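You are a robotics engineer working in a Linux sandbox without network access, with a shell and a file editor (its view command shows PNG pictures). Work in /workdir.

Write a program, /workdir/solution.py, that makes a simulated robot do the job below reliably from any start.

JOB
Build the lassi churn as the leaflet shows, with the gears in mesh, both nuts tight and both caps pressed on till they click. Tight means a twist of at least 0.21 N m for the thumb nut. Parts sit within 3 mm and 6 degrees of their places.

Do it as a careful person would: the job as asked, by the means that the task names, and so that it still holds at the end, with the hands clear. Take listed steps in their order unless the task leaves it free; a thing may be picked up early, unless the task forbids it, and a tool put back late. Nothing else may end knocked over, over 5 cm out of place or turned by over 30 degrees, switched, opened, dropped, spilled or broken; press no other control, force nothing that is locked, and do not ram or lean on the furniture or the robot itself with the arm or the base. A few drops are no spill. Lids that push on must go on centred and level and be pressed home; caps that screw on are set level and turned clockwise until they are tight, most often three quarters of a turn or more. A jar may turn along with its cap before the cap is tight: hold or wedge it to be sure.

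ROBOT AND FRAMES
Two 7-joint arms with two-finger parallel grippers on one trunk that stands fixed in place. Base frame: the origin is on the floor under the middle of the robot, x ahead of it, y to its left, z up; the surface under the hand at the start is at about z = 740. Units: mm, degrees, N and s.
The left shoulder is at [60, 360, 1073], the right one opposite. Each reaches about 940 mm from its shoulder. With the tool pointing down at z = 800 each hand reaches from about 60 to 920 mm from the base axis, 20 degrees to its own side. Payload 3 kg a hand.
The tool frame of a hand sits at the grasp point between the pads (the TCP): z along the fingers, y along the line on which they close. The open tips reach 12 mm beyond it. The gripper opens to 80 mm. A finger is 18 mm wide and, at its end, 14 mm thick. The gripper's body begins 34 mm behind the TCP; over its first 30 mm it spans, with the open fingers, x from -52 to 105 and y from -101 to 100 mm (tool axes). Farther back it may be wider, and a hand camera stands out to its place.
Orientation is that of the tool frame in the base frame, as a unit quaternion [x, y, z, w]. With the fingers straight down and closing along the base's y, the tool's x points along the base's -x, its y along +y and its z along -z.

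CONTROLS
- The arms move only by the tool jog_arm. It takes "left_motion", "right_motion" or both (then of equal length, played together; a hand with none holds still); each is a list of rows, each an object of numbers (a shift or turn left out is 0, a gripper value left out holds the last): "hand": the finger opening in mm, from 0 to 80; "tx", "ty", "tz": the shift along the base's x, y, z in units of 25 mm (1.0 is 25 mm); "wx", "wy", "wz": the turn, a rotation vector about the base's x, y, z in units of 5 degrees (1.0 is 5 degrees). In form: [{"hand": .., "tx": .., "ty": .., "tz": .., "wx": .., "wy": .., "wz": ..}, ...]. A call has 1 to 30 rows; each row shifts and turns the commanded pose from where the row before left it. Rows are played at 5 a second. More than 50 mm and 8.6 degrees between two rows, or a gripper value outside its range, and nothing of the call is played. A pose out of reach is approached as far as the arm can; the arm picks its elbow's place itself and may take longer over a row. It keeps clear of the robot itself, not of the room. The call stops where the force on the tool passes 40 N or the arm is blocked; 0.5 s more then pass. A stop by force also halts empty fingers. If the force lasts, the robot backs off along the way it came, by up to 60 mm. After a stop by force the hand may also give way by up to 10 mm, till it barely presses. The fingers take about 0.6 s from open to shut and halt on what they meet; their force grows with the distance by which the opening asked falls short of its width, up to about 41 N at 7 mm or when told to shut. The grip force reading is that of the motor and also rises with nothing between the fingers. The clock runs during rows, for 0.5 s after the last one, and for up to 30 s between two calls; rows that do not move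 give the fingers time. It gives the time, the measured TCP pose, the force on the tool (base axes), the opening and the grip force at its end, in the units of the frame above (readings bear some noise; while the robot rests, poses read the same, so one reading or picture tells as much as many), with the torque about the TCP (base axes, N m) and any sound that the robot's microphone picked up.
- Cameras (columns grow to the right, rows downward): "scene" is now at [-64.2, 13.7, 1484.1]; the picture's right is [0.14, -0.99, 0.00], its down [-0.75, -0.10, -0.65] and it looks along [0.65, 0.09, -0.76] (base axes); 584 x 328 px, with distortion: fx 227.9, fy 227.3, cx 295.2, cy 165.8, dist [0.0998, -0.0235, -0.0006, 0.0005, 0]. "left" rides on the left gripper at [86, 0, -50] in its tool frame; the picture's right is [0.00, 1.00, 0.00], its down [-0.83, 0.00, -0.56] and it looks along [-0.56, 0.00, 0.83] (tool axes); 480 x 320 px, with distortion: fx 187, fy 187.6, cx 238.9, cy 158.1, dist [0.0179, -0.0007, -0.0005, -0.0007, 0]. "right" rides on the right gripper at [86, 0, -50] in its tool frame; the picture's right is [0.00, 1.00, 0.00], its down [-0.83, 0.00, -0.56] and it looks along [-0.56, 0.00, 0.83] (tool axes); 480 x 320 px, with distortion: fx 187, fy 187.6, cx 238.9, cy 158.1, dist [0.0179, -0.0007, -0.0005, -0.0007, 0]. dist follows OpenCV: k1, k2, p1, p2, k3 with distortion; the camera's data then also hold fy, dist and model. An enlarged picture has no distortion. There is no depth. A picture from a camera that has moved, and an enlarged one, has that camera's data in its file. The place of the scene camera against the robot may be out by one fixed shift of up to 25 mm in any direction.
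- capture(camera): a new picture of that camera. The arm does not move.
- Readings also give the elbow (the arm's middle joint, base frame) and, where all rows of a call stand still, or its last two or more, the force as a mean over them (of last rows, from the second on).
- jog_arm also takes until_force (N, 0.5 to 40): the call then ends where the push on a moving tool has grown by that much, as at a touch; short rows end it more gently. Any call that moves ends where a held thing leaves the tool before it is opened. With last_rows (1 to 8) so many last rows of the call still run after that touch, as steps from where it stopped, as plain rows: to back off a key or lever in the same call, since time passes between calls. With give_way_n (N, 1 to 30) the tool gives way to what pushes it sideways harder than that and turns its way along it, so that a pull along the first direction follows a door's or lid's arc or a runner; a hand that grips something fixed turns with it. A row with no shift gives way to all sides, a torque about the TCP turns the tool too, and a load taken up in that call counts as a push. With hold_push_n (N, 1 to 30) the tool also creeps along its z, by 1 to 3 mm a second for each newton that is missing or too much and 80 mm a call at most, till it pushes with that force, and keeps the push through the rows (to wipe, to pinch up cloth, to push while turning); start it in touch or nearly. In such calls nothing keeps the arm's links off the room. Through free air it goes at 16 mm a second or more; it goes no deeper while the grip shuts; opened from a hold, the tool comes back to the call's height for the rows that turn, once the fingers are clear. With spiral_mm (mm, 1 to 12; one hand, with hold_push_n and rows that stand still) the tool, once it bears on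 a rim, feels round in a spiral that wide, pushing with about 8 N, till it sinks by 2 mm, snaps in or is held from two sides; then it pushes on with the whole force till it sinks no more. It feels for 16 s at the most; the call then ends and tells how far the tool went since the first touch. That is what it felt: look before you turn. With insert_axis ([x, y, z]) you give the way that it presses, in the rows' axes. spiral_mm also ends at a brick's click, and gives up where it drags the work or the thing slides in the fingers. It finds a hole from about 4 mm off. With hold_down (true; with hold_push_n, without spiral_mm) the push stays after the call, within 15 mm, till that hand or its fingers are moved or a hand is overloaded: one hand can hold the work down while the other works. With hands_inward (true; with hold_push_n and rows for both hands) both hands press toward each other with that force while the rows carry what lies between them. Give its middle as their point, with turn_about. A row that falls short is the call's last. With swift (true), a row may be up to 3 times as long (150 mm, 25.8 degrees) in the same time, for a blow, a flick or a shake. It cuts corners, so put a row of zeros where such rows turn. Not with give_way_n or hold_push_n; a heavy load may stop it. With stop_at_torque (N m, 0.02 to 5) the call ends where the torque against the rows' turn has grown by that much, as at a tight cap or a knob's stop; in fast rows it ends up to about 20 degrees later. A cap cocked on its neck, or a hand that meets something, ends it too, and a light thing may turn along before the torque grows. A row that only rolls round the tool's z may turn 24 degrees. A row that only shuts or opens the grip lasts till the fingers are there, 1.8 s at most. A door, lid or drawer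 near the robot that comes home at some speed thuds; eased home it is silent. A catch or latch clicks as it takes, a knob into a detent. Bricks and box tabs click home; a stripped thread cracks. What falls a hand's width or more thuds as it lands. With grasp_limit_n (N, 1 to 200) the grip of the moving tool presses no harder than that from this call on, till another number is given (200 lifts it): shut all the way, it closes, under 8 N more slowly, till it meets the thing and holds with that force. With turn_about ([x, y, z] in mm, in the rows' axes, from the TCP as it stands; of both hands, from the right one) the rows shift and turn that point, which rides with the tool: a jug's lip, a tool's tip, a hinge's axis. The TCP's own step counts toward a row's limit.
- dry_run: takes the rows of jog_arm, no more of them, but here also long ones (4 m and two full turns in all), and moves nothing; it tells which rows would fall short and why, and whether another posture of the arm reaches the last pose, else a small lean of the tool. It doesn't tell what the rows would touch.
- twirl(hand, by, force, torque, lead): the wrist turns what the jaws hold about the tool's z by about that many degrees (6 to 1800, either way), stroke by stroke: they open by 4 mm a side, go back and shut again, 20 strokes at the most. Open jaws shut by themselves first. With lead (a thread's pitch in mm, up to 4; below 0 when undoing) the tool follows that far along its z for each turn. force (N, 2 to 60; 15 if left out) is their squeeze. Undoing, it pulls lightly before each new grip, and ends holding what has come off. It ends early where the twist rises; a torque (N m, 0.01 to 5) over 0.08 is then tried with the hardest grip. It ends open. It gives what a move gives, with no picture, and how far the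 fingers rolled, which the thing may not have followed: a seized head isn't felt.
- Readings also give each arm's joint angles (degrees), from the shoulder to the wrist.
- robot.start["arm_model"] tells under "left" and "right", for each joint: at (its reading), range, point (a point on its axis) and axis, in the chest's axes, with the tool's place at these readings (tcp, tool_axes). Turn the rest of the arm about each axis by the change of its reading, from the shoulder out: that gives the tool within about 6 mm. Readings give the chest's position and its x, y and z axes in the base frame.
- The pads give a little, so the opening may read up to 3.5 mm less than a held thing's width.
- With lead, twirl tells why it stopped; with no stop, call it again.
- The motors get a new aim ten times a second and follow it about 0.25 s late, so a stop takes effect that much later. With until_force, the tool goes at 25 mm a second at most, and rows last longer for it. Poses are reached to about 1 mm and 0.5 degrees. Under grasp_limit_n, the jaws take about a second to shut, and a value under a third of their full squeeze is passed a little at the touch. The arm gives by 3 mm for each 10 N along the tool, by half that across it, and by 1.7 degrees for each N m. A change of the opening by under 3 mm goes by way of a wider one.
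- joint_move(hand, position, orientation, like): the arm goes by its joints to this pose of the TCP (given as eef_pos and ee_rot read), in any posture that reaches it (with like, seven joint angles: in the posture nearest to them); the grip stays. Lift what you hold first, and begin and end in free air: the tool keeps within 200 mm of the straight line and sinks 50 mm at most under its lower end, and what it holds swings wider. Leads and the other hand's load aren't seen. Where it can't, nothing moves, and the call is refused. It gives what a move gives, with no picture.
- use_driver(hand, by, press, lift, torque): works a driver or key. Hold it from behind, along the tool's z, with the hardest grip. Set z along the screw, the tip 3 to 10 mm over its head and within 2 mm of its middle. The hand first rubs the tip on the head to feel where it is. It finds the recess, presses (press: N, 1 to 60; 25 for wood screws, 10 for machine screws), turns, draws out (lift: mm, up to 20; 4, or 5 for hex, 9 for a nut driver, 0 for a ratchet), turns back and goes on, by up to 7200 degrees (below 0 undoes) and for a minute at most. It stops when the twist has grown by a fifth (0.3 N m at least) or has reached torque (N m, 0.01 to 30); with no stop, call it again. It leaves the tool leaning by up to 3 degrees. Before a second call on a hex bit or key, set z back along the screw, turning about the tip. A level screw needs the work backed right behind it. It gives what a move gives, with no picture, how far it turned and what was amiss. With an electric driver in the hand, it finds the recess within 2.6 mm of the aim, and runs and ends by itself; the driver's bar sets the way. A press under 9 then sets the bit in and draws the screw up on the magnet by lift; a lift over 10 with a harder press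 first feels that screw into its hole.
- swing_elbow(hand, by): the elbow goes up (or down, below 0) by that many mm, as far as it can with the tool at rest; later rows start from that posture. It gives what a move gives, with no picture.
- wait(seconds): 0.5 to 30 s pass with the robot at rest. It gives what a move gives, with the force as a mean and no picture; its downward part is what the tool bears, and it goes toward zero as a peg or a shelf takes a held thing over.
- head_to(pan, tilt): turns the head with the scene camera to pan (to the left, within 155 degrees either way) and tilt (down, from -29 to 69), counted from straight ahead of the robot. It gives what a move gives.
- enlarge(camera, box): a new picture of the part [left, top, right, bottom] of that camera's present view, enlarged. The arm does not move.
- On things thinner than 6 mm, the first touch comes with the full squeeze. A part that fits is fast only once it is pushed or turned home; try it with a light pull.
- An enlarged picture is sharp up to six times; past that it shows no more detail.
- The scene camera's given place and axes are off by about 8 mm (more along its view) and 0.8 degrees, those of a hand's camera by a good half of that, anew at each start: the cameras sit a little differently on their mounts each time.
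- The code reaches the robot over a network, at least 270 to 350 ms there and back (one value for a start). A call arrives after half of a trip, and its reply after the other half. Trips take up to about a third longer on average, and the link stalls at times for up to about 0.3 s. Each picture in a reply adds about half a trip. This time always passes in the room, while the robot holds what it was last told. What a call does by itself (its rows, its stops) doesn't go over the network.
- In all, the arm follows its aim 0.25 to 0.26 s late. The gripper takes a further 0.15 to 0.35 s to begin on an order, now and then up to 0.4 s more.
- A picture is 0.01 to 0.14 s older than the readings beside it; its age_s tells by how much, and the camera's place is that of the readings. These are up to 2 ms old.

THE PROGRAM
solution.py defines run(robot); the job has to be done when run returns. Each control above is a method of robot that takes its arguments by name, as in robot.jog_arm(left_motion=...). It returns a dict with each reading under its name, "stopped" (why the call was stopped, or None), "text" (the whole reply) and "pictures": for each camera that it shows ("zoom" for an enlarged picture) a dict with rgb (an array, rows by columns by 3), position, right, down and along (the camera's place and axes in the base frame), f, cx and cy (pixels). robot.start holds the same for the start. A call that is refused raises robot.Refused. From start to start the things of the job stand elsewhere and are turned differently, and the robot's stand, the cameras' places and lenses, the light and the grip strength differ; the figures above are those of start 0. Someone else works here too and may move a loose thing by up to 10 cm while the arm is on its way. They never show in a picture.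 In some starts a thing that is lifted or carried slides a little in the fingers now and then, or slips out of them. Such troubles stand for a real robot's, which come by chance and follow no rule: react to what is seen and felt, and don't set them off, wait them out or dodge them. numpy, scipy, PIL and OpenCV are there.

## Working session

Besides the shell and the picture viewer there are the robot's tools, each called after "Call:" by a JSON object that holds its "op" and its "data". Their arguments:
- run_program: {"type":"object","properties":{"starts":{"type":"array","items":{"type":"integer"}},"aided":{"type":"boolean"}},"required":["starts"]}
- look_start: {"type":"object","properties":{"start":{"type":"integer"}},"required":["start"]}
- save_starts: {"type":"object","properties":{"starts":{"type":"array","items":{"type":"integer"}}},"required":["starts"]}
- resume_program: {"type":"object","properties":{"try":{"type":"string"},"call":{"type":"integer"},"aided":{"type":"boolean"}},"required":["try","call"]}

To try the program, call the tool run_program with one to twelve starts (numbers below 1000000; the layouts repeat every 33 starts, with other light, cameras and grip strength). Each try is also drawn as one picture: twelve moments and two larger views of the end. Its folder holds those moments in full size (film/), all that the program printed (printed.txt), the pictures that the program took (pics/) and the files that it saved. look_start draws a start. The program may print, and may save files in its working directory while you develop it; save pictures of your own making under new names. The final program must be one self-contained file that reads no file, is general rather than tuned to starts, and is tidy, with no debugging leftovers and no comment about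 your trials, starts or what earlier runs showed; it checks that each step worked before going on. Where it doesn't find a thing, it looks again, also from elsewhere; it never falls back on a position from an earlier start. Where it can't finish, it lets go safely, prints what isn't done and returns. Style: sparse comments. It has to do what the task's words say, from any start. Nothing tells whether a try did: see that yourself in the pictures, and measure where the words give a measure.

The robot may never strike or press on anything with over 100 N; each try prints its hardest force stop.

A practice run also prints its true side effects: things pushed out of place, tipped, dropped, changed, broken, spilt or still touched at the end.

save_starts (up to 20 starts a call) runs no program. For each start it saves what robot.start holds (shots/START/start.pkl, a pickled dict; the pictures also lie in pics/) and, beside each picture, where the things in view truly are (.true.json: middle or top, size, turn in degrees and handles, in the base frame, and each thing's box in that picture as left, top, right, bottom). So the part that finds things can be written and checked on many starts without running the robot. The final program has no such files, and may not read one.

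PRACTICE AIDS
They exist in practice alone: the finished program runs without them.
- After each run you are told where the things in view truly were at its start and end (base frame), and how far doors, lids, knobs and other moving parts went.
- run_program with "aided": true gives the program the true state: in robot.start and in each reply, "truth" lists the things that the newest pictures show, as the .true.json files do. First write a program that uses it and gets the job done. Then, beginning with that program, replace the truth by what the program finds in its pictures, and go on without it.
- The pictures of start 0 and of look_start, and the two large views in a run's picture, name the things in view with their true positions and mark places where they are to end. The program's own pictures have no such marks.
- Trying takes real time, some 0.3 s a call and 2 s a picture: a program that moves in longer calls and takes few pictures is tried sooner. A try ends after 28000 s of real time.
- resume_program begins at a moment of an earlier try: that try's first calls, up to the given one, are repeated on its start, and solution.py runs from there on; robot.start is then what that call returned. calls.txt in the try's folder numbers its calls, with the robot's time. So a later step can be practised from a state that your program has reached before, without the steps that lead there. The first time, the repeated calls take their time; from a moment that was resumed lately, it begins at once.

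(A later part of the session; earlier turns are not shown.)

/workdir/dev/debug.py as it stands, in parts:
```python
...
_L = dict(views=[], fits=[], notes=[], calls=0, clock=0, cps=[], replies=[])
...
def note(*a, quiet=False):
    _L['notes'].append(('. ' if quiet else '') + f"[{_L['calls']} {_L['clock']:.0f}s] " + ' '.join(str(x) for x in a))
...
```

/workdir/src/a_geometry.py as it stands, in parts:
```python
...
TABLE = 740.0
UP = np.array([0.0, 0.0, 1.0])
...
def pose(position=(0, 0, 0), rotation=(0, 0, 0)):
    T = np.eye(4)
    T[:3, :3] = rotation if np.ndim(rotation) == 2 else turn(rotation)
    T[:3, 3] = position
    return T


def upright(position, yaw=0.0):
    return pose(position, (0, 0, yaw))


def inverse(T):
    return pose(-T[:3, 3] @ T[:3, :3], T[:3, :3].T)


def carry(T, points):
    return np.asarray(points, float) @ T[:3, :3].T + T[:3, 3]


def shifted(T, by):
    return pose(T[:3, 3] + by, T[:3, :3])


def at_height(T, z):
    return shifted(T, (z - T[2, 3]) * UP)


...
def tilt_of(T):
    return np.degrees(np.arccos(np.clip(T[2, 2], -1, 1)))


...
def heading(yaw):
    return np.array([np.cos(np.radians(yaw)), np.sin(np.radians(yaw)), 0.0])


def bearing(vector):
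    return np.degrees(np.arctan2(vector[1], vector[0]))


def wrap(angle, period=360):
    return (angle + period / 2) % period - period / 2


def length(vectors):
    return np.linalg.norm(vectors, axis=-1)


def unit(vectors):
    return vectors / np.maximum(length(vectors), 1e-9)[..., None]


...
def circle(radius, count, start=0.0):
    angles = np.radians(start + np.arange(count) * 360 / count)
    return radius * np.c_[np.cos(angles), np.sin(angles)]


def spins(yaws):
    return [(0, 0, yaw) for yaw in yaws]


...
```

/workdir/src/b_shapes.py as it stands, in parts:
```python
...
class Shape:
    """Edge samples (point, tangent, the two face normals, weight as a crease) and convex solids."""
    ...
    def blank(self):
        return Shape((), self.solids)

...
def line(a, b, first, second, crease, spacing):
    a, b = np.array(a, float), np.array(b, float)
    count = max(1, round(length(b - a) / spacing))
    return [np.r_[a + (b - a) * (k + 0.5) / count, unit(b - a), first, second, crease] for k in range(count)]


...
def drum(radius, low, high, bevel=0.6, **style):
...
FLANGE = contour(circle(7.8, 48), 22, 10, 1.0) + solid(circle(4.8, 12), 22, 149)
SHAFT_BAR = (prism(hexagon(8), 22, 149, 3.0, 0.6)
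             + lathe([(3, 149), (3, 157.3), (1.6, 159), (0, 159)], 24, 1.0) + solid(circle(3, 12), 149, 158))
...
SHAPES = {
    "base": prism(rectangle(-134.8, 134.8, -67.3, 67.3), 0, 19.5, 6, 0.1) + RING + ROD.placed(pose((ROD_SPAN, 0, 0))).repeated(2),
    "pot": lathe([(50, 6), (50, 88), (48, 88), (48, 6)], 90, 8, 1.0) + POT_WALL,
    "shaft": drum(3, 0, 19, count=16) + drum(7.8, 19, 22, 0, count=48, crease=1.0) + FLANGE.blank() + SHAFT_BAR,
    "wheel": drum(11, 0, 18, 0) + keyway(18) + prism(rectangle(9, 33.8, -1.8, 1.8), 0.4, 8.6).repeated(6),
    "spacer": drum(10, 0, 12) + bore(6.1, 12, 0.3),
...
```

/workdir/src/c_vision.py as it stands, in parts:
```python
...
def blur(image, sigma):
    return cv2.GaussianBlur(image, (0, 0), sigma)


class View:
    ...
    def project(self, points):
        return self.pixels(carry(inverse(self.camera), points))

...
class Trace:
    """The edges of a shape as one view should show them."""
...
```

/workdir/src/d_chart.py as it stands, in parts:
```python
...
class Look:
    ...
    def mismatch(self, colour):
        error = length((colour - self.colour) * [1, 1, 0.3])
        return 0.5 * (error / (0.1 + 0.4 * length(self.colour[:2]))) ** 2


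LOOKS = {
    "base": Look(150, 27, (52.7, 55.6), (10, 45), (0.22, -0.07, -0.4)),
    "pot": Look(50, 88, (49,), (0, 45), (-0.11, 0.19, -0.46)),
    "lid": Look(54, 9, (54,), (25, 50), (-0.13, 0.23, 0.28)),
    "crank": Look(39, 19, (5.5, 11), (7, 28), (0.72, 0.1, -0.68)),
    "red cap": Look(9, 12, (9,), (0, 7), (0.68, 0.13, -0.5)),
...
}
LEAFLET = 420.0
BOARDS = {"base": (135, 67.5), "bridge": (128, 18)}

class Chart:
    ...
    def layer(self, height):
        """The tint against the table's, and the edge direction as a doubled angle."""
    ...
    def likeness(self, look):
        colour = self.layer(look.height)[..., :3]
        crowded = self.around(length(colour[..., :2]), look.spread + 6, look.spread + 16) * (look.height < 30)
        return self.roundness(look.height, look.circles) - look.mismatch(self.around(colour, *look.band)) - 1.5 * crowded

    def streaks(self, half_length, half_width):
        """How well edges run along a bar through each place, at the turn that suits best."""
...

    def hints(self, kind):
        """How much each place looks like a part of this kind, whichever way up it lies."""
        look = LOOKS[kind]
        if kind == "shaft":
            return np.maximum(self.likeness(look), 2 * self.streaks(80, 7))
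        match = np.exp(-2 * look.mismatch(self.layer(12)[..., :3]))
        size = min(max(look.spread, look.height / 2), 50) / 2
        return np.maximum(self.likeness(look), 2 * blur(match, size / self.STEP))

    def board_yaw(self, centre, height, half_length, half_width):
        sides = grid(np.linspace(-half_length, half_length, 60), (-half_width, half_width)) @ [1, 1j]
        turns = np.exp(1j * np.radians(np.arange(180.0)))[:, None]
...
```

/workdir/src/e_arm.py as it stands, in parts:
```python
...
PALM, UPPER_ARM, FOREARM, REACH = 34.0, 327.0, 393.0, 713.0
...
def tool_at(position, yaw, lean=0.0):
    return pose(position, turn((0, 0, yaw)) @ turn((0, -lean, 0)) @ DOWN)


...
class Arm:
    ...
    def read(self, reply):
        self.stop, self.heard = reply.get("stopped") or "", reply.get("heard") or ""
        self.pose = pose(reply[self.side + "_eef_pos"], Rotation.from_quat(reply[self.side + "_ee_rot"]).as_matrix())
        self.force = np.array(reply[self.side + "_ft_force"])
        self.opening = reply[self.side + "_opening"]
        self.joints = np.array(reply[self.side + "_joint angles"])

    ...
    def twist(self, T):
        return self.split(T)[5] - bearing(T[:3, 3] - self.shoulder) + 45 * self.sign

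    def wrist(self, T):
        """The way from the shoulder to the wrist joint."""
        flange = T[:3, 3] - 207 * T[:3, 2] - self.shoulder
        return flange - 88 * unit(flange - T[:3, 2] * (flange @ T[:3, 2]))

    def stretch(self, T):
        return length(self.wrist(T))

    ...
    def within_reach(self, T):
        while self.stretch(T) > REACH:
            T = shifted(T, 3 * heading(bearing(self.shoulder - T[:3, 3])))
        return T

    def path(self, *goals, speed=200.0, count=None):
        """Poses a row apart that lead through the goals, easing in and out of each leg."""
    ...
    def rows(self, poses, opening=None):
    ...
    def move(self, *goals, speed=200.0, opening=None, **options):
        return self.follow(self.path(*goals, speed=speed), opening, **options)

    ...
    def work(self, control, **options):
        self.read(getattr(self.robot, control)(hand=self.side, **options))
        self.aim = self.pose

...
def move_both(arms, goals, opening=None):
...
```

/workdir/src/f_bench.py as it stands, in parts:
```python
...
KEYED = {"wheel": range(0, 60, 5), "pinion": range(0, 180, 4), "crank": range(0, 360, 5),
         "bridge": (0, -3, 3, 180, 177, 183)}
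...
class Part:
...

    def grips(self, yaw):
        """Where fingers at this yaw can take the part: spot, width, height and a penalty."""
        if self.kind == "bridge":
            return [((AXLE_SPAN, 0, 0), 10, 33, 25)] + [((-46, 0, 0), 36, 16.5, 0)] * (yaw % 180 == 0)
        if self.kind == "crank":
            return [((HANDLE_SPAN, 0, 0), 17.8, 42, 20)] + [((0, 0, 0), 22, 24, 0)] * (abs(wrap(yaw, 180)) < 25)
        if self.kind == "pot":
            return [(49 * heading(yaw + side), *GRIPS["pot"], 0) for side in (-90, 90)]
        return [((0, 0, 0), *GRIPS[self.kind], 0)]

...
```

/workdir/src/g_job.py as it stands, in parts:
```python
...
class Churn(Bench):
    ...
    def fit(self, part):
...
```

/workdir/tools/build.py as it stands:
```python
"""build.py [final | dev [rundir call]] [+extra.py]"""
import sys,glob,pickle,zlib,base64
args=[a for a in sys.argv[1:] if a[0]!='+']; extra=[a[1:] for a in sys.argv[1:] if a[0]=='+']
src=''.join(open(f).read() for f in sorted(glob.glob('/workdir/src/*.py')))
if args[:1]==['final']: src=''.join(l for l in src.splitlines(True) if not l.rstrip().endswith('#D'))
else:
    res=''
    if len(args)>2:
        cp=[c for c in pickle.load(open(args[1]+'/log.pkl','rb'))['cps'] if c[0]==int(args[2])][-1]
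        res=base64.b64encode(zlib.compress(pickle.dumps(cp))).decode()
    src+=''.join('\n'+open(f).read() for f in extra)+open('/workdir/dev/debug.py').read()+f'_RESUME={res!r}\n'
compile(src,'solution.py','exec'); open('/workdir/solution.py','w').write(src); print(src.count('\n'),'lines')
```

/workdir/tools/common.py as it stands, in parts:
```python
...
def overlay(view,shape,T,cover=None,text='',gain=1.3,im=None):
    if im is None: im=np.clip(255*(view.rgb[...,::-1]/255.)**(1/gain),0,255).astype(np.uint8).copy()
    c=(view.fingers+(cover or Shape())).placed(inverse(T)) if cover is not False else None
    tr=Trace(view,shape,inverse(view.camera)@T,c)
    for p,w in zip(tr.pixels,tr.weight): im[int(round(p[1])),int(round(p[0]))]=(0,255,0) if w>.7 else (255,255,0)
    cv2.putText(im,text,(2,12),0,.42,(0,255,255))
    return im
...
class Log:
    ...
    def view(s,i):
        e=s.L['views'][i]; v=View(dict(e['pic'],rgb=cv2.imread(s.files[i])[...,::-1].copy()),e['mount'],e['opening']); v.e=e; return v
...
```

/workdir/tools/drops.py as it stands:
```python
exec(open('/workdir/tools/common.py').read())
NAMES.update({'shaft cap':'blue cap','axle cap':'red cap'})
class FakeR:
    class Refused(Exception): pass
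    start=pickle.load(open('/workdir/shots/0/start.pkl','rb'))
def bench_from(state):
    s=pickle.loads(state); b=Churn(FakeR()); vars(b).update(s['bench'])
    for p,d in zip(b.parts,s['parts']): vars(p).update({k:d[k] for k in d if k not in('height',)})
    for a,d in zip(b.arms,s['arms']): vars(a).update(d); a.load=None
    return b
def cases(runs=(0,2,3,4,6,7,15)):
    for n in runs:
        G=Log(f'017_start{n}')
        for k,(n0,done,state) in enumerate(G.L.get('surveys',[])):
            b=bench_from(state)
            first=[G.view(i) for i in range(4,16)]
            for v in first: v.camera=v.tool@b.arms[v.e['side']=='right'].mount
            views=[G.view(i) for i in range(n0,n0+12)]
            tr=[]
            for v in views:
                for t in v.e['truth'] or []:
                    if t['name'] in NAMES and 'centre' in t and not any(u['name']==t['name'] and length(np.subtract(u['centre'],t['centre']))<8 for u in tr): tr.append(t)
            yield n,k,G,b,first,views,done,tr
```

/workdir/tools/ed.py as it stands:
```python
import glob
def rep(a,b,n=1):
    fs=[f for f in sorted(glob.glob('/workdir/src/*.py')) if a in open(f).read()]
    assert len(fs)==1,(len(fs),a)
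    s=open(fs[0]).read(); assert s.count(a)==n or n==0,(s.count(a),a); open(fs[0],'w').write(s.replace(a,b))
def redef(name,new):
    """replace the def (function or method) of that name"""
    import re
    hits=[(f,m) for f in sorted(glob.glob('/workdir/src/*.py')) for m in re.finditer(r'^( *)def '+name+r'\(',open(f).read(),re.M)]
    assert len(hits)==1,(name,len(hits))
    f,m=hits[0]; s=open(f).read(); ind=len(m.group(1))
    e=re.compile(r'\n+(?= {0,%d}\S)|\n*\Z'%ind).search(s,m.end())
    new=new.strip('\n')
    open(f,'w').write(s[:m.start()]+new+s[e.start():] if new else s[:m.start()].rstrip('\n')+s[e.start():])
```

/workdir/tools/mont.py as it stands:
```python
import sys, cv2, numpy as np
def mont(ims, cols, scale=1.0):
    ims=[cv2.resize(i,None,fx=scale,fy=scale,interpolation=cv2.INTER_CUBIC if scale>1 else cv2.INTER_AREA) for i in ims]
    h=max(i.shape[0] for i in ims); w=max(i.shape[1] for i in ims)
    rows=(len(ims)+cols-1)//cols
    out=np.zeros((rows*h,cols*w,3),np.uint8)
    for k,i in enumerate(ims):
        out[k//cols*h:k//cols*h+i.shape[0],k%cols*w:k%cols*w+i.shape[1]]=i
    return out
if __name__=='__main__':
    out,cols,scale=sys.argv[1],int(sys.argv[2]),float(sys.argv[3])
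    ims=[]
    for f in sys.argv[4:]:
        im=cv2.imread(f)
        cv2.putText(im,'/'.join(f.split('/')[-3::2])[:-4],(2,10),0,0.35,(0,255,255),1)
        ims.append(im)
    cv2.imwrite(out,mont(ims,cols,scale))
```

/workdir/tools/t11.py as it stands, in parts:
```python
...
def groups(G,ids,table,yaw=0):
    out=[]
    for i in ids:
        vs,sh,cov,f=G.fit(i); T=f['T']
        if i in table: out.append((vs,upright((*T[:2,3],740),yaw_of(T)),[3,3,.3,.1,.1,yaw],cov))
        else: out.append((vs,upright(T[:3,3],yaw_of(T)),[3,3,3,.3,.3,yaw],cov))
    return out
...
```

View /workdir/view/a.png

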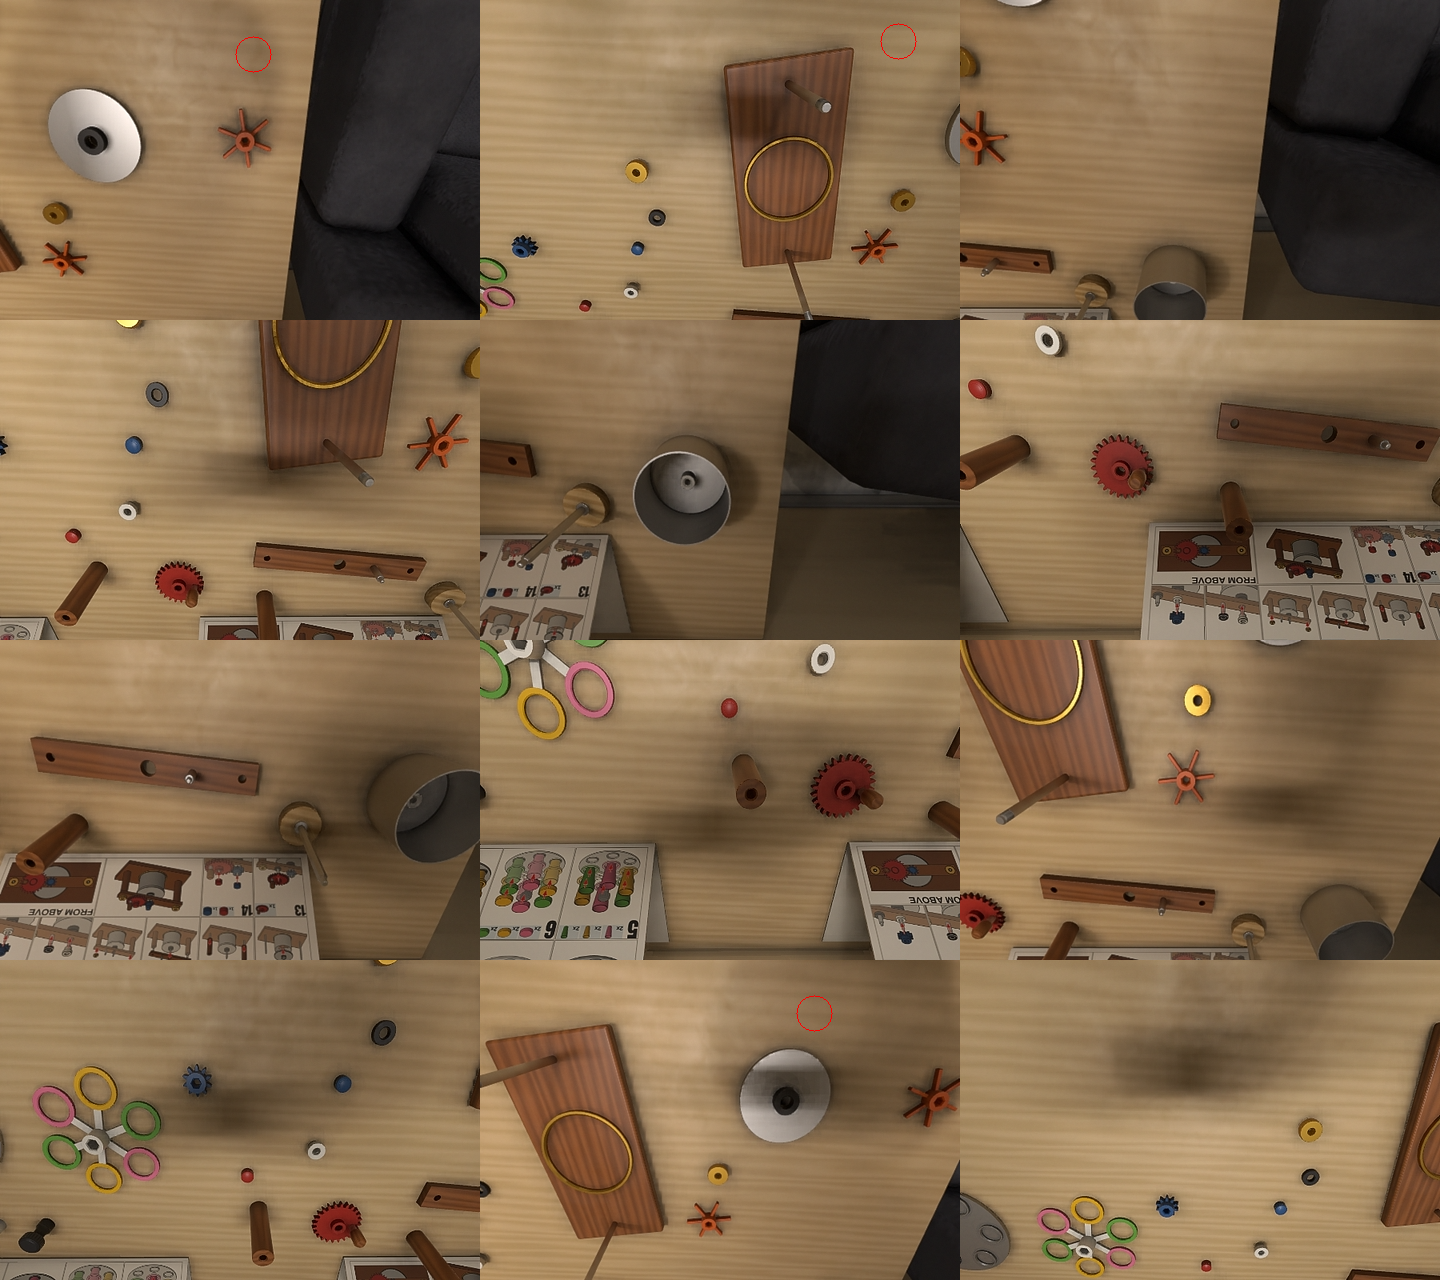

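```bash
cd /workdir && cat > /tmp/e.py <<'E'
import sys; sys.path.insert(0,'/workdir/tools')
from ed import *
rep('''LEAFLET = 420.0
''','''# The tilts at which a part can lie once it has fallen over.
STANCES = {"shaft": (92, 101), "wheel": (90, 157, 180), "spacer": (90,), "pillar": (90,), "nut": (90, 180),
           "collar": (90,), "bush": (75, 90, 180), "pinion": (90, 118, 180), "blue cap": (90, 180), "red cap": (90, 180)}
LEAFLET = 420.0
''')
redef('hints','''
    def hints(self, kind):
        """How much each place looks like a part of this kind, whichever way up it lies."""
        look, fallen = LOOKS[kind], 0
        if kind == "shaft":
            fallen = self.streaks(80, 7)
        elif kind in STANCES:
            match = np.exp(-2 * look.mismatch(self.layer(12)[..., :3]))
            fallen = blur(match, max(look.spread, look.height / 2) / 2.2 / self.STEP)
        return np.maximum(self.likeness(look), 2 * fallen)
''')
rep('''    def grips(self, yaw):''','''    def make_out(self, views, spot, cover):
        """The pose, among all stances near the spot, that the views bear out best, and its support."""
        fits, size = [], np.ptp(self.shape.cloud, axis=0).max()
        step = np.clip(500 / size, 3, 15)
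        for tilt in {wrap(sign * tilt) for tilt in (0, *STANCES.get(self.kind, ())) for sign in (1, -1)}:
            guess = pose(rotation=(tilt, 0, 0)) @ pose(-self.height / 2 * UP)
            middle = spot - carry(guess, self.shape.cloud)[:, 2].min() * UP
            yaws = np.arange(0, 180 if tilt else 360, step) if tilt % 180 or self.kind in KEYED else (0,)
            sweep = 14 + size / 8
            fits.append(locate(views, self.shape, shifted(guess, middle), [30, 30, 4, 4, 4, 999], (sweep, sweep, 0),
                               spins(yaws), pose(middle), cover, sweep / 12))
        return max(fits, key=lambda fit: fit[1])

    def grips(self, yaw):''')
E
python3 /tmp/e.py && cat > /tmp/a.py <<'E'
exec(open('/workdir/tools/drops.py').read())
_loc=locate; F=[]
def locate(views,shape,*a,**k):
    T,s=_loc(views,shape,*a,**k); tot=sum(Trace(v,shape,inverse(v.camera)@T).weight.sum() for v in views); F.append((round(tilt_of(T)),round(float(s),2),round(tot),T)); return T,s
rng=np.random.default_rng(0)
for n in [int(a) for a in sys.argv[1:]]:
    G=Log(f'017_start{n}')
    for kind,n0,t in G.L['drops']:
        part=Part(kind,0,0); vs=[G.view(n0+i) for i in range(3)]; F.clear(); t0=time.time()
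        floor=TABLE+(20 if t['foot_top_z'][0]>755 else 0)
        T,s=part.make_out(vs,np.r_[t['centre'][:2]+rng.uniform(-7,7,2),floor],Shape())
        F.sort(key=lambda f:-f[1]); alt=[f[:3] for f in F if f[3][:3,2]@T[:3,2]<.85][:2]
        print(n,kind,t['tilt'],F[0][:3],np.round(carry(T,(0,0,part.height/2))-t['centre']).astype(int),alt,round(time.time()-t0,1))
E
export OMP_NUM_THREADS=1; python3 /tmp/a.py 0 2 3 4 > /tmp/o1 & python3 /tmp/a.py 6 7 15 > /tmp/o2; wait; cat /tmp/o1 /tmp/o2 | sort -k2,2 | tr -d ',' | sed 's/  */ /g'
```

```text
0 bridge 0 (1 0.82 839) [ 0 0 -1] [] 6.3
15 bridge 0 (0 0.79 847) [-1 0 -1] [] 6.0
2 bridge 0 (0 0.79 797) [ 0 0 -1] [] 6.6
4 bridge 0 (0 0.79 848) [-1 0 -1] [] 5.9
6 bridge 0 (0 0.82 853) [ 1 -1 -1] [] 7.4
7 bridge 0 (0 0.8 855) [ 0 0 -1] [] 6.3
0 bush 0 (0 0.77 227) [-1 0 1] [(75 0.31 223) (89 0.28 222)] 1.5
15 bush 180 (180 0.74 300) [-1 0 0] [(1 0.39 228) (88 0.36 219)] 1.6
4 bush 180 (180 0.75 299) [0 0 1] [(2 0.37 229) (90 0.36 219)] 1.5
6 bush 75 (75 0.75 235) [-1 0 0] [(89 0.38 224) (2 0.25 227)] 1.7
7 bush 0 (0 0.74 226) [0 1 1] [(179 0.29 300) (76 0.29 223)] 1.5
15 collar 180 (1 0.83 175) [0 0 1] [(90 0.27 142) (90 0.27 143)] 0.6
2 collar 0 (1 0.78 174) [-1 1 0] [(90 0.21 143) (90 0.21 143)] 0.6
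3 collar 180 (0 0.78 175) [1 1 0] [(91 0.23 145) (89 0.22 145)] 0.6
6 collar 180 (1 0.83 175) [-1 0 1] [(90 0.29 135) (90 0.28 135)] 0.7
0 crank 0 (1 0.78 919) [-1 0 0] [] 5.0
2 crank 0 (1 0.72 883) [-1 1 0] [] 4.8
3 crank 0 (1 0.59 881) [1 0 0] [] 5.1
4 crank 0 (1 0.56 894) [1 0 0] [] 4.7
6 crank 0 (1 0.76 879) [0 0 0] [] 5.0
15 lid 0 (1 0.91 516) [-1 1 -1] [] 0.1
3 lid 0 (1 0.88 516) [ 0 0 -1] [] 0.1
4 lid 0 (1 0.87 515) [-1 0 -1] [] 0.1
6 lid 0 (1 0.87 514) [ 1 -1 -1] [] 0.2
7 lid 0 (0 0.88 516) [ 0 0 -1] [] 0.1
0 nut 0 (0 0.93 203) [ 0 -1 0] [(88 0.32 217) (172 0.27 354)] 0.9
15 nut 0 (0 0.91 203) [0 1 1] [(89 0.3 217) (174 0.25 353)] 0.9
2 nut 180 (179 0.86 351) [-1 0 0] [(2 0.71 203) (90 0.3 216)] 0.9
4 nut 0 (0 0.89 203) [0 0 1] [(175 0.3 351) (88 0.26 216)] 0.9
6 nut 180 (180 0.86 349) [0 0 1] [(3 0.49 202) (91 0.29 219)] 1.0
7 nut 0 (0 0.93 203) [-1 0 -1] [(176 0.32 351) (89 0.21 221)] 0.9
0 pillar 90 (90 0.88 273) [ 0 -1 -1] [(90 0.87 273) (1 0.16 220)] 1.9
15 pillar 90 (90 0.85 273) [1 0 0] [(90 0.85 273) (0 0.12 220)] 2.0
2 pillar 90 (90 0.8 273) [-1 1 0] [(90 0.8 273) (1 0.09 204)] 2.0
3 pillar 0 (0 0.89 262) [1 1 0] [(90 0.15 272) (90 0.15 272)] 1.8
4 pillar 90 (90 0.77 273) [0 0 0] [(90 0.77 273) (1 0.07 180)] 1.8
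6 pillar 90 (90 0.8 273) [-1 0 0] [(90 0.8 273) (0 0.09 172)] 2.3
7 pillar 0 (0 0.87 261) [0 2 0] [(91 0.17 271) (89 0.17 271)] 1.9
0 pinion 0 (0 0.84 330) [-1 0 0] [(180 0.42 400) (117 0.22 378)] 3.1
15 pinion 180 (180 0.61 400) [1 0 0] [(1 0.33 324) (91 0.21 307)] 3.0
2 pinion 0 (0 0.79 328) [-1 1 0] [(180 0.39 398) (117 0.18 379)] 3.2
7 pinion 118 (118 0.67 393) [0 2 0] [(1 0.22 328) (90 0.19 309)] 3.0
0 pot 0 (1 0.26 514) [ 8 -5 -9] [] 0.2
4 pot 0 (1 0.26 548) [ 4 -2 -8] [] 0.2
7 pot 0 (1 0.28 546) [ 4 -2 -8] [] 0.2
0 shaft 102 (100 0.53 304) [3 0 1] [(91 0.33 276) (92 0.28 304)] 5.1
15 shaft 102 (102 0.59 303) [-2 0 -1] [(100 0.27 303) (2 0.23 248)] 5.0
2 shaft 101 (102 0.6 304) [-1 0 0] [(91 0.31 306) (92 0.25 309)] 4.9
3 shaft 101 (102 0.63 303) [-1 0 -1] [(91 0.31 245) (1 0.21 227)] 5.3
4 shaft 92 (92 0.41 296) [-1 -1 1] [(101 0.28 305) (1 0.25 192)] 5.1
6 shaft 101 (101 0.61 304) [ 1 -1 -1] [(91 0.33 296) (92 0.27 303)] 4.9
7 shaft 92 (91 0.56 302) [-1 0 0] [(101 0.32 309) (89 0.28 305)] 5.0
7 spacer 0 (0 0.74 181) [ 0 0 -1] [(90 0.27 155) (90 0.27 155)] 0.5
0 wheel 0 (0 0.9 659) [0 0 0] [(179 0.47 687) (156 0.25 693)] 7.5
15 wheel 0 (0 0.88 661) [-1 0 0] [(177 0.46 688) (156 0.24 689)] 7.9
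2 wheel 0 (0 0.88 664) [-1 0 0] [(178 0.48 694) (156 0.27 696)] 7.5
3 wheel 180 (180 0.89 695) [0 1 0] [(2 0.54 665) (88 0.2 542)] 7.6
4 wheel 0 (0 0.9 659) [0 0 0] [(179 0.51 693) (157 0.27 687)] 7.2
6 wheel 0 (0 0.91 658) [ 1 -1 0] [(179 0.5 685) (159 0.29 697)] 7.8
7 wheel 0 (0 0.9 657) [-1 0 0] [(180 0.48 684) (156 0.25 693)] 7.7
```

```bash
cd /workdir && cat > /tmp/b.py <<'E'
exec(open('/workdir/tools/drops.py').read())
ims=[]; groups=[]
for n in (0,2,3,4,6,7,15):
    G=Log(f'017_start{n}')
    for kind,n0,t in G.L['drops']:
        if kind!='shaft': continue
        part=Part(kind,0,0); vs=[G.view(n0+i) for i in range(3)]
        T,s=part.make_out(vs,np.r_[t['centre'][:2],TABLE],Shape())
        res=[locate(vs,part.shape,T@upright((0,0,0),r),[3,3,3,2,2,2],(3,3,0),frame=pose(carry(T,(0,0,80)))) for r in (0,15,30,45)]
        print(n,t['tilt'],[round(r[1],2) for r in res]); T=max(res,key=lambda r:r[1])[0]; groups.append((vs,T,[3,3,3,2,2,2],None))
        if n in(4,7,2):
            for v in vs:
                p=v.project(carry(T,(0,0,22))).astype(int); im=overlay(v,Shape(part.shape.edges[:9]),T); K=4
                im=cv2.resize(im,None,fx=K,fy=K,interpolation=cv2.INTER_CUBIC); tr=Trace(v,part.shape,inverse(v.camera)@T)
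                for q in tr.pixels: cv2.circle(im,tuple(np.round(q*K+1.5).astype(int)),1,(0,255,0),-1)
                im=np.pad(im,((200,200),(200,200),(0,0))); x,y=p*K+200; ims.append(im[y-150:y+150,x-200:x+200])
cv2.imwrite('view/a.png',np.vstack([np.hstack(ims[i:i+3]) for i in (0,3,6)]))
pickle.dump([g[1] for g in groups],open('/tmp/sh.pkl','wb'))
E
python3 /tmp/b.py
```

```text
0 102 [np.float64(0.65), np.float64(0.65), np.float64(0.65), np.float64(0.65)]
2 101 [np.float64(0.6), np.float64(0.59), np.float64(0.6), np.float64(0.6)]
3 101 [np.float64(0.62), np.float64(0.62), np.float64(0.62), np.float64(0.62)]
4 92 [np.float64(0.41), np.float64(0.41), np.float64(0.41), np.float64(0.41)]
6 101 [np.float64(0.49), np.float64(0.48), np.float64(0.49), np.float64(0.49)]
7 92 [np.float64(0.53), np.float64(0.53), np.float64(0.53), np.float64(0.53)]
15 102 [np.float64(0.59), np.float64(0.59), np.float64(0.58), np.float64(0.59)]
```

View /workdir/view/a.png

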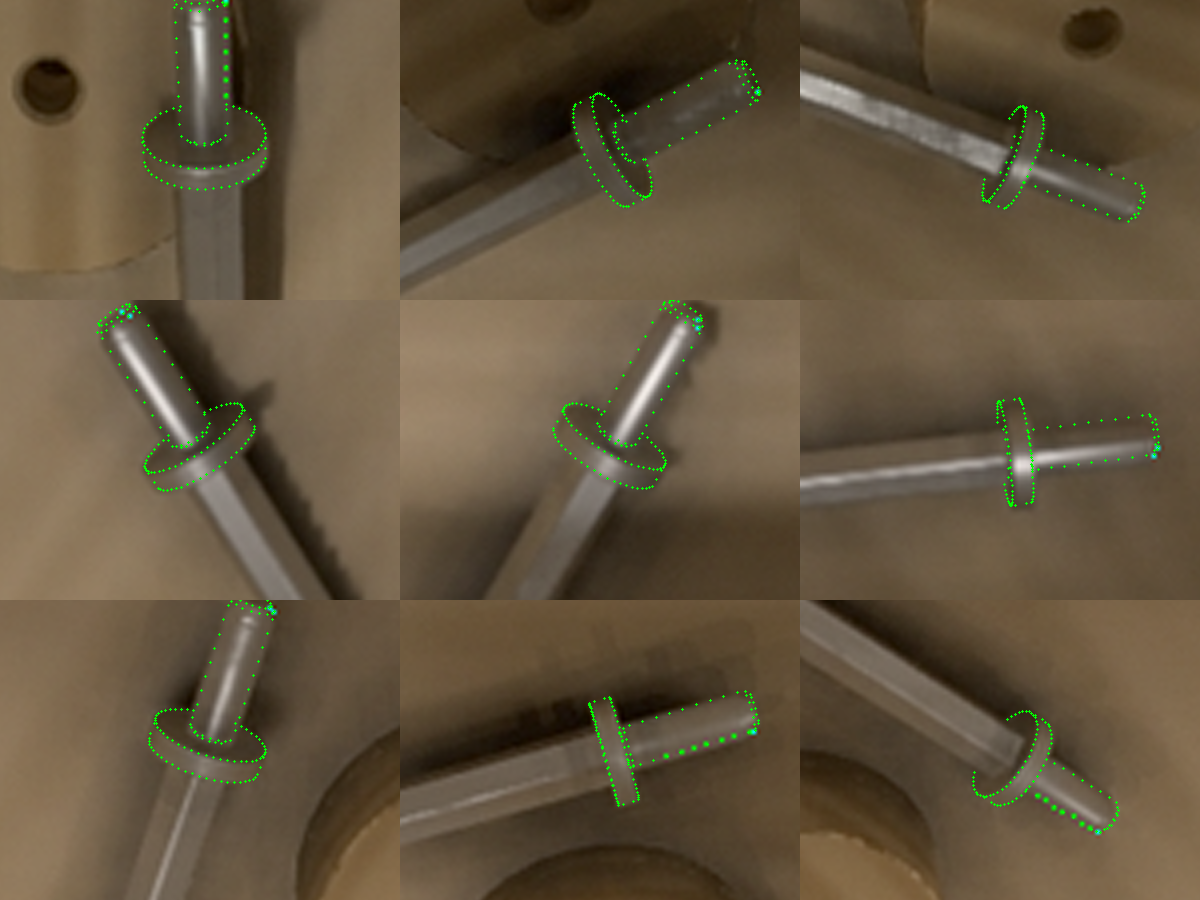

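```bash
cd /workdir && python3 - <<'E'
import sys; sys.path.insert(0,'/workdir/tools')
from ed import *
rep('drum(7.8, 19, 22, 0, count=48, crease=1.0) + FLANGE.blank() + SHAFT_BAR','drum(7.8, 19, 22, 0, count=48, crease=1.0) + SHAFT_BAR')
rep('middle = spot - carry(guess, self.shape.cloud)[:, 2].min() * UP','middle = spot - carry(guess, self.shape.cloud)[:, 2].min(initial=guess[2, 3]) * UP')
E
sed -i 's/round(r\[1\],2) for r in res\]/round(float(r[1]),2) for r in res],round(s,2)/' /tmp/b.py; python3 /tmp/b.py; cat > /tmp/c.py <<'E'
exec(open('/workdir/tools/common.py').read())
for d in sorted(glob.glob('runs/01[567]*')):
    G=Log(d); out=[]
    for i,f in enumerate(G.fits):
        if f['tag']=='inspect shaft':
            vs,sh,cov,f=G.fit(i); sp,sw,tu,fr=f['args']
            T,s=locate(vs,SHAPES['shaft'],f['guess'],sp,sw,tu,fr,cov)
            out.append(f"{f['s']:.2f}>{s:.2f} {np.round((T-f['T'])[:3,3],1)}")
    print(d[5:],*out)
E
python3 /tmp/c.py
```

```text
0 102 [0.66, 0.74, 0.72, 0.67] 0.65
2 101 [0.66, 0.57, 0.67, 0.67] 0.63
3 101 [0.73, 0.74, 0.73, 0.66] 0.72
4 92 [0.48, 0.46, 0.6, 0.61] 0.46
6 101 [0.68, 0.73, 0.71, 0.66] 0.67
7 92 [0.63, 0.68, 0.65, 0.56] 0.51
15 102 [0.68, 0.55, 0.67, 0.69] 0.64
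015_start1 0.63>0.69 [ 0.4 -0.7 -0.2] 0.68>0.71 [ 0.1 -0.6 -0.2] 0.67>0.63 [ 0.  -0.6  0. ]
015_start5
015_start8 0.72>0.73 [ 0.4 -0.8 -0.1] 0.64>0.69 [-0.1 -1.1 -0.1] 0.60>0.64 [-0.  -0.4  0.1] 0.62>0.61 [  9.5 -71.9 -18.4]
015_start9 0.68>0.69 [ 0.5 -0.7 -0.1] 0.62>0.73 [ 0.1 -0.7 -0. ] 0.61>0.70 [ 21.2 -66.4 -18.2] 0.69>0.70 [ 0.  -0.6 -0. ]
016_start10 0.63>0.68 [ 0.4 -0.7  0.2] 0.67>0.75 [ 0.1 -0.8  0.2] 0.68>0.70 [ 0.1 -0.5  0.1]
016_start11 0.68>0.74 [ 0.3 -0.7  0.3] 0.70>0.71 [-0. -1. -0.] 0.72>0.66 [-0.  -0.8  0. ]
016_start13 0.70>0.66 [-0.1 -0.4  0.2] 0.66>0.74 [ 0.3 -0.6 -0. ] 0.70>0.69 [ 0.1 -0.6 -0. ]
016_start14 0.66>0.66 [ 0.5 -0.2  0.5] 0.68>0.69 [ 0.3 -0.4  0.6] 0.71>0.68 [ 0.1 -0.2  0.5]
016_start18 0.64>0.68 [ 0.8 -0.5  0.1] 0.66>0.73 [-0.1 -0.4  0.1] 0.60>0.66 [-0.  -0.3  0. ]
016_start42 0.65>0.66 [ 0.4 -0.8  0.1] 0.59>0.70 [ 0.1 -1.   0. ] 0.65>0.65 [ 0.  -0.7 -0. ]
016_start5 0.71>0.64 [ 0.5 -0.6  0.3] 0.71>0.74 [ 0.  -0.8 -0. ] 0.74>0.70 [ 0.  -0.6  0. ]
016_start8 0.72>0.69 [-0.4 -0.8 -0.1] 0.63>0.70 [-0.1 -0.9  0. ] 0.54>0.62 [ 0.  -0.5 -0. ] 0.51>0.55 [  3.9 -30.9  -1.1]
017_start0 0.62>0.60 [ 0.5 -0.7  0.3]
017_start12 0.66>0.63 [ 0.9 -1.3 -1.3]
017_start15 0.67>0.68 [ 0.4 -0.4  0.9]
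017_start2 0.64>0.66 [ 0.1 -0.7  0.5]
017_start3 0.62>0.67 [ 0.5 -0.6  0.2]
017_start4 0.61>0.62 [ 0.6 -0.4  0.1]
017_start6 0.62>0.67 [ 0.2 -0.5  0.2]
017_start7 0.70>0.70 [ 0.6 -0.6  0.2]
```

```bash
cd /workdir && python3 - <<'E'
import sys; sys.path.insert(0,'/workdir/tools')
from ed import *
rep('drum(7.8, 19, 22, 0, count=48, crease=1.0) + SHAFT_BAR','drum(7.8, 19, 22, 0, count=48, crease=1.0) + FLANGE.blank() + SHAFT_BAR')
E
cat > dev/e6.py <<'E'
import time as _time
def _build(self):
    rng = np.random.default_rng(int(abs(self.arms[0].pose[0, 3] * 1000 + self.arms[0].force[0] * 100)))
    move_both(self.arms, [a.rest for a in self.arms])
    _L['dry'] = []; t0 = _time.time()
    for arm in self.arms:
        arm.move(tool_at((520, 100 * arm.sign, 960), 0))
        note(arm.joints)
        n = 0; t1 = _time.time()
        while n < 120 and _time.time() - t1 < 100:
            lean = rng.choice([-66, -48, -48, -36, 24, 24, 42])
            T = tool_at((rng.uniform(330, 830), rng.uniform(-150, 480) * arm.sign, 755 + 100 * (lean in (-66, 42))), rng.uniform(0, 360), lean)
            if not 225 < arm.stretch(T) < 725 or abs(arm.twist(T)) > 170: continue
            n += 1
            r = self.robot.dry_run(**arm.rows(arm.path(arm.within_reach(at_height(T, 950 + 100 * (T[2, 3] > 800))), T, count=4)))
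            _L['dry'].append((arm.side, T, lean, r['text']))
        arm.move(arm.rest)
    arm = self.arms[1]
    for p, y in (((420, -170, 800), 0), ((420, -170, 900), 160), ((420, -170, 1000), 40), ((420, -170, 1000), 160), ((700, -170, 1000), 160)):
        arm.move(tool_at(np.add(p, (0, 0, 150 * (p[2] < 950))), y)); note(p, y, arm.joints)
    arm.work('swing_elbow', by=300.0); note('swing', arm.joints, arm.pose[:3, 3], arm.stop)
    print(len(_L['dry']), _time.time() - t0)
    raise SystemError
Churn.build = _build
E
python3 tools/build.py dev +dev/e6.py
```

```text
1618 lines
```

Call:
{"op": "run_program", "data": {"starts": [0,1], "aided": true}}

```text
start 0: the program ran to its end; ended at 137 s after 251 calls; force stops 0; side effects: none; picture: runs/018_start0/film.png
truly, at the start (base frame, mm): churn base middle [436.0, 22.0, 821.0], turned 7.0 degrees; churn pot middle [754.0, 401.0, 784.0], turned -63.0 degrees; churn shaft middle [785.0, 266.0, 824.0], turned -101.0 degrees; paddle wheel middle [371.0, 447.0, 749.0], turned 69.0 degrees; paddle wheel middle [550.0, 173.0, 749.0], turned -84.0 degrees; paddle spacer middle [552.0, 414.0, 746.0], turned 113.0 degrees; pot lid middle [371.0, 267.0, 751.0], turned 172.0 degrees; pillar middle [791.0, -24.0, 796.0], turned 110.0 degrees; pillar middle [733.0, -286.0, 796.0], turned -31.0 degrees; bridge middle [719.0, 81.0, 765.0], turned 84.0 degrees; shaft bush middle [630.0, -214.0, 749.0], turned 44.0 degrees; axle collar middle [497.0, -156.0, 744.0], turned -178.0 degrees; small gear middle [552.0, -359.0, 750.0], turned 180.0 degrees; crank gear middle [760.0, -191.0, 767.0], turned 74.0 degrees; thumb nut middle [426.0, -172.0, 747.0], turned 89.0 degrees; thumb nut middle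 [470.0, 187.0, 747.0], turned -128.0 degrees
truly, at the end (base frame, mm): churn base middle [436.0, 22.0, 821.0], turned 7.0 degrees; churn pot middle [754.0, 401.0, 784.0], turned -63.0 degrees; churn shaft middle [785.0, 266.0, 824.0], turned -101.0 degrees; paddle wheel middle [371.0, 447.0, 749.0], turned 69.0 degrees; paddle wheel middle [550.0, 173.0, 749.0], turned -84.0 degrees; paddle spacer middle [552.0, 414.0, 746.0], turned 113.0 degrees; pot lid middle [371.0, 267.0, 751.0], turned 172.0 degrees; pillar middle [791.0, -24.0, 796.0], turned 110.0 degrees; pillar middle [733.0, -286.0, 796.0], turned -31.0 degrees; bridge middle [719.0, 81.0, 765.0], turned 84.0 degrees; shaft bush middle [630.0, -214.0, 749.0], turned 44.0 degrees; axle collar middle [497.0, -156.0, 744.0], turned -178.0 degrees; small gear middle [552.0, -359.0, 750.0], turned 180.0 degrees; crank gear middle [760.0, -191.0, 767.0], turned 74.0 degrees; thumb nut middle [426.0, -172.0, 747.0], turned 89.0 degrees; thumb nut middle [470.0, 187.0, 747.0], turned -128.0 degrees
240 179.2300033569336
ld()
    ~~~~~~~~~~~^^
  File "solution.py", line 1552, in _build
    raise SystemError
SystemError

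start 1: the program ran to its end; ended at 125 s after 251 calls; force stops 0; side effects: none; picture: runs/018_start1/film.png
truly, at the start (base frame, mm): churn base middle [458.0, 104.0, 821.0], turned -30.0 degrees; churn pot middle [782.0, 370.0, 784.0], turned 176.0 degrees; churn shaft middle [776.0, 203.0, 824.0], turned -87.0 degrees; paddle wheel middle [443.0, 367.0, 749.0], turned -158.0 degrees; paddle wheel middle [566.0, 426.0, 749.0], turned 19.0 degrees; paddle spacer middle [723.0, -8.0, 746.0], turned -68.0 degrees; pot lid middle [565.0, 305.0, 751.0], turned -98.0 degrees; pillar middle [734.0, -105.0, 796.0], turned -28.0 degrees; pillar middle [728.0, -301.0, 796.0], turned -96.0 degrees; bridge middle [691.0, 152.0, 765.0], turned 81.0 degrees; shaft bush middle [651.0, -249.0, 749.0], turned 116.0 degrees; axle collar middle [557.0, -106.0, 744.0], turned 170.0 degrees; small gear middle [504.0, -241.0, 750.0], turned 108.0 degrees; crank gear middle [644.0, -98.0, 767.0], turned -99.0 degrees; thumb nut middle [645.0, -308.0, 747.0], turned -151.0 degrees; thumb nut middle [545.0, -296.0, 747.0], turned 73.0 degrees
truly, at the end (base frame, mm): churn base middle [458.0, 104.0, 821.0], turned -30.0 degrees; churn pot middle [782.0, 370.0, 784.0], turned 176.0 degrees; churn shaft middle [776.0, 203.0, 824.0], turned -87.0 degrees; paddle wheel middle [443.0, 367.0, 749.0], turned -158.0 degrees; paddle wheel middle [566.0, 426.0, 749.0], turned 19.0 degrees; paddle spacer middle [723.0, -8.0, 746.0], turned -68.0 degrees; pot lid middle [565.0, 305.0, 751.0], turned -98.0 degrees; pillar middle [734.0, -105.0, 796.0], turned -28.0 degrees; pillar middle [728.0, -301.0, 796.0], turned -96.0 degrees; bridge middle [691.0,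 152.0, 765.0], turned 81.0 degrees; shaft bush middle [651.0, -249.0, 749.0], turned 116.0 degrees; axle collar middle [557.0, -106.0, 744.0], turned 170.0 degrees; small gear middle [504.0, -241.0, 750.0], turned 108.0 degrees; crank gear middle [644.0, -98.0, 767.0], turned -99.0 degrees; thumb nut middle [645.0, -308.0, 747.0], turned -151.0 degrees; thumb nut middle [545.0, -296.0, 747.0], turned 73.0 degrees
240 169.66176629066467
ld()
    ~~~~~~~~~~~^^
  File "solution.py", line 1552, in _build
    raise SystemError
SystemError
```

```bash
cd /workdir; head -9 runs/018_start0/notes.txt | cut -c1-150; cat > /tmp/d.py <<'E'
exec(open('/workdir/tools/drops.py').read())
import re,collections
arms={s:Arm(FakeR(),s) for s in('left','right')}
rows=[]
for n in (0,1):
    for side,T,lean,text in pickle.load(open(f'runs/018_start{n}/log.pkl','rb'))['dry']:
        a=arms[side]; wrist=a.wrist(T); ahead,left=unit(wrist),heading(bearing(wrist)+90)
        along=(wrist@wrist+UPPER_ARM**2-FOREARM**2)/(2*length(wrist))
        elbow=along*ahead+np.sqrt(max(UPPER_ARM**2-along**2,0))*unit(UP-ahead*ahead[2]); f=unit(wrist-elbow); z=T[:3,2]
        pitch=np.degrees(np.arctan2(np.cross(f,z)@left,f@z)); side_=np.degrees(np.arcsin(z@left))*a.sign
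        rows.append((lean,round(a.stretch(T)),round(a.twist(T)*a.sign),round(pitch),round(side_),text))
pickle.dump(rows,open('/tmp/dry.pkl','wb'))
bad=[r for r in rows if 'short' in r[-1]]; print(len(rows),len(bad)); print(bad[0][-1]); print(bad[1][-1])
print(collections.Counter(re.search(r'\(rows? [^:]*: ([^;(]*)',r[-1])[1] for r in bad))
im=np.full((760,1500,3),255,np.uint8)
col=lambda t:(0,160,0) if 'short' not in t else (255,0,0) if 'joint 7' in t else (0,0,255) if 'joint 6' in t else (255,0,255) if 'joint 5' in t else (0,180,255) if 'stretch' in t else (0,0,0)
for lean,st,tw,pi,si,t in rows:
    cv2.circle(im,(200+3*pi,380-4*si),4,col(t),-1); cv2.circle(im,(1100+2*tw,380-4*si),4,col(t),-1)
for x in (200,1100): cv2.line(im,(x,0),(x,760),(0,0,0))
for x in (1100-312,1100+312,290,380): cv2.line(im,(x,0),(x,760),(180,180,180))
cv2.line(im,(0,380),(1500,380),(0,0,0)); cv2.imwrite('view/a.png',im[80:680])
E
python3 /tmp/d.py
```

```text
[2 8s] [ 23.8   5.1   5.6 129.9  -0.7  45.2  30.2]
[3 8s]    reply dry_run {'every row is in reach': ''}
[4 8s]    reply dry_run {'every row is in reach': ''}
[5 8s]    reply dry_run {'every row is in reach': ''}
[6 8s]    reply dry_run {'every row is in reach': ''}
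[7 8s]    reply dry_run {'every row is in reach': ''}
[8 8s]    reply dry_run {'every row is in reach': ''}
[9 8s]    reply dry_run {'every row is in reach': ''}
[10 8s]    reply dry_run {'every row is in reach': ''}
480 11
left hand would fall short: row 3, 4, 5, 6, 7, 8 (row 3: the arm would meet the robot's body; short by 12.0 mm and 11.0 degrees; another posture of the arm reaches the last pose)
left hand would fall short: row 4, 5, 6, 7, 8 (row 4: the arm would meet the robot's body; short by 41.0 mm and 29.0 degrees; another posture of the arm reaches the last pose)
Counter({'the arm is stretched': 4, "the arm would meet the robot's body": 2, 'joint 4 at its end ': 2, 'joint 5 at its end ': 2, 'joint 2, 7 at its end ': 1})
```

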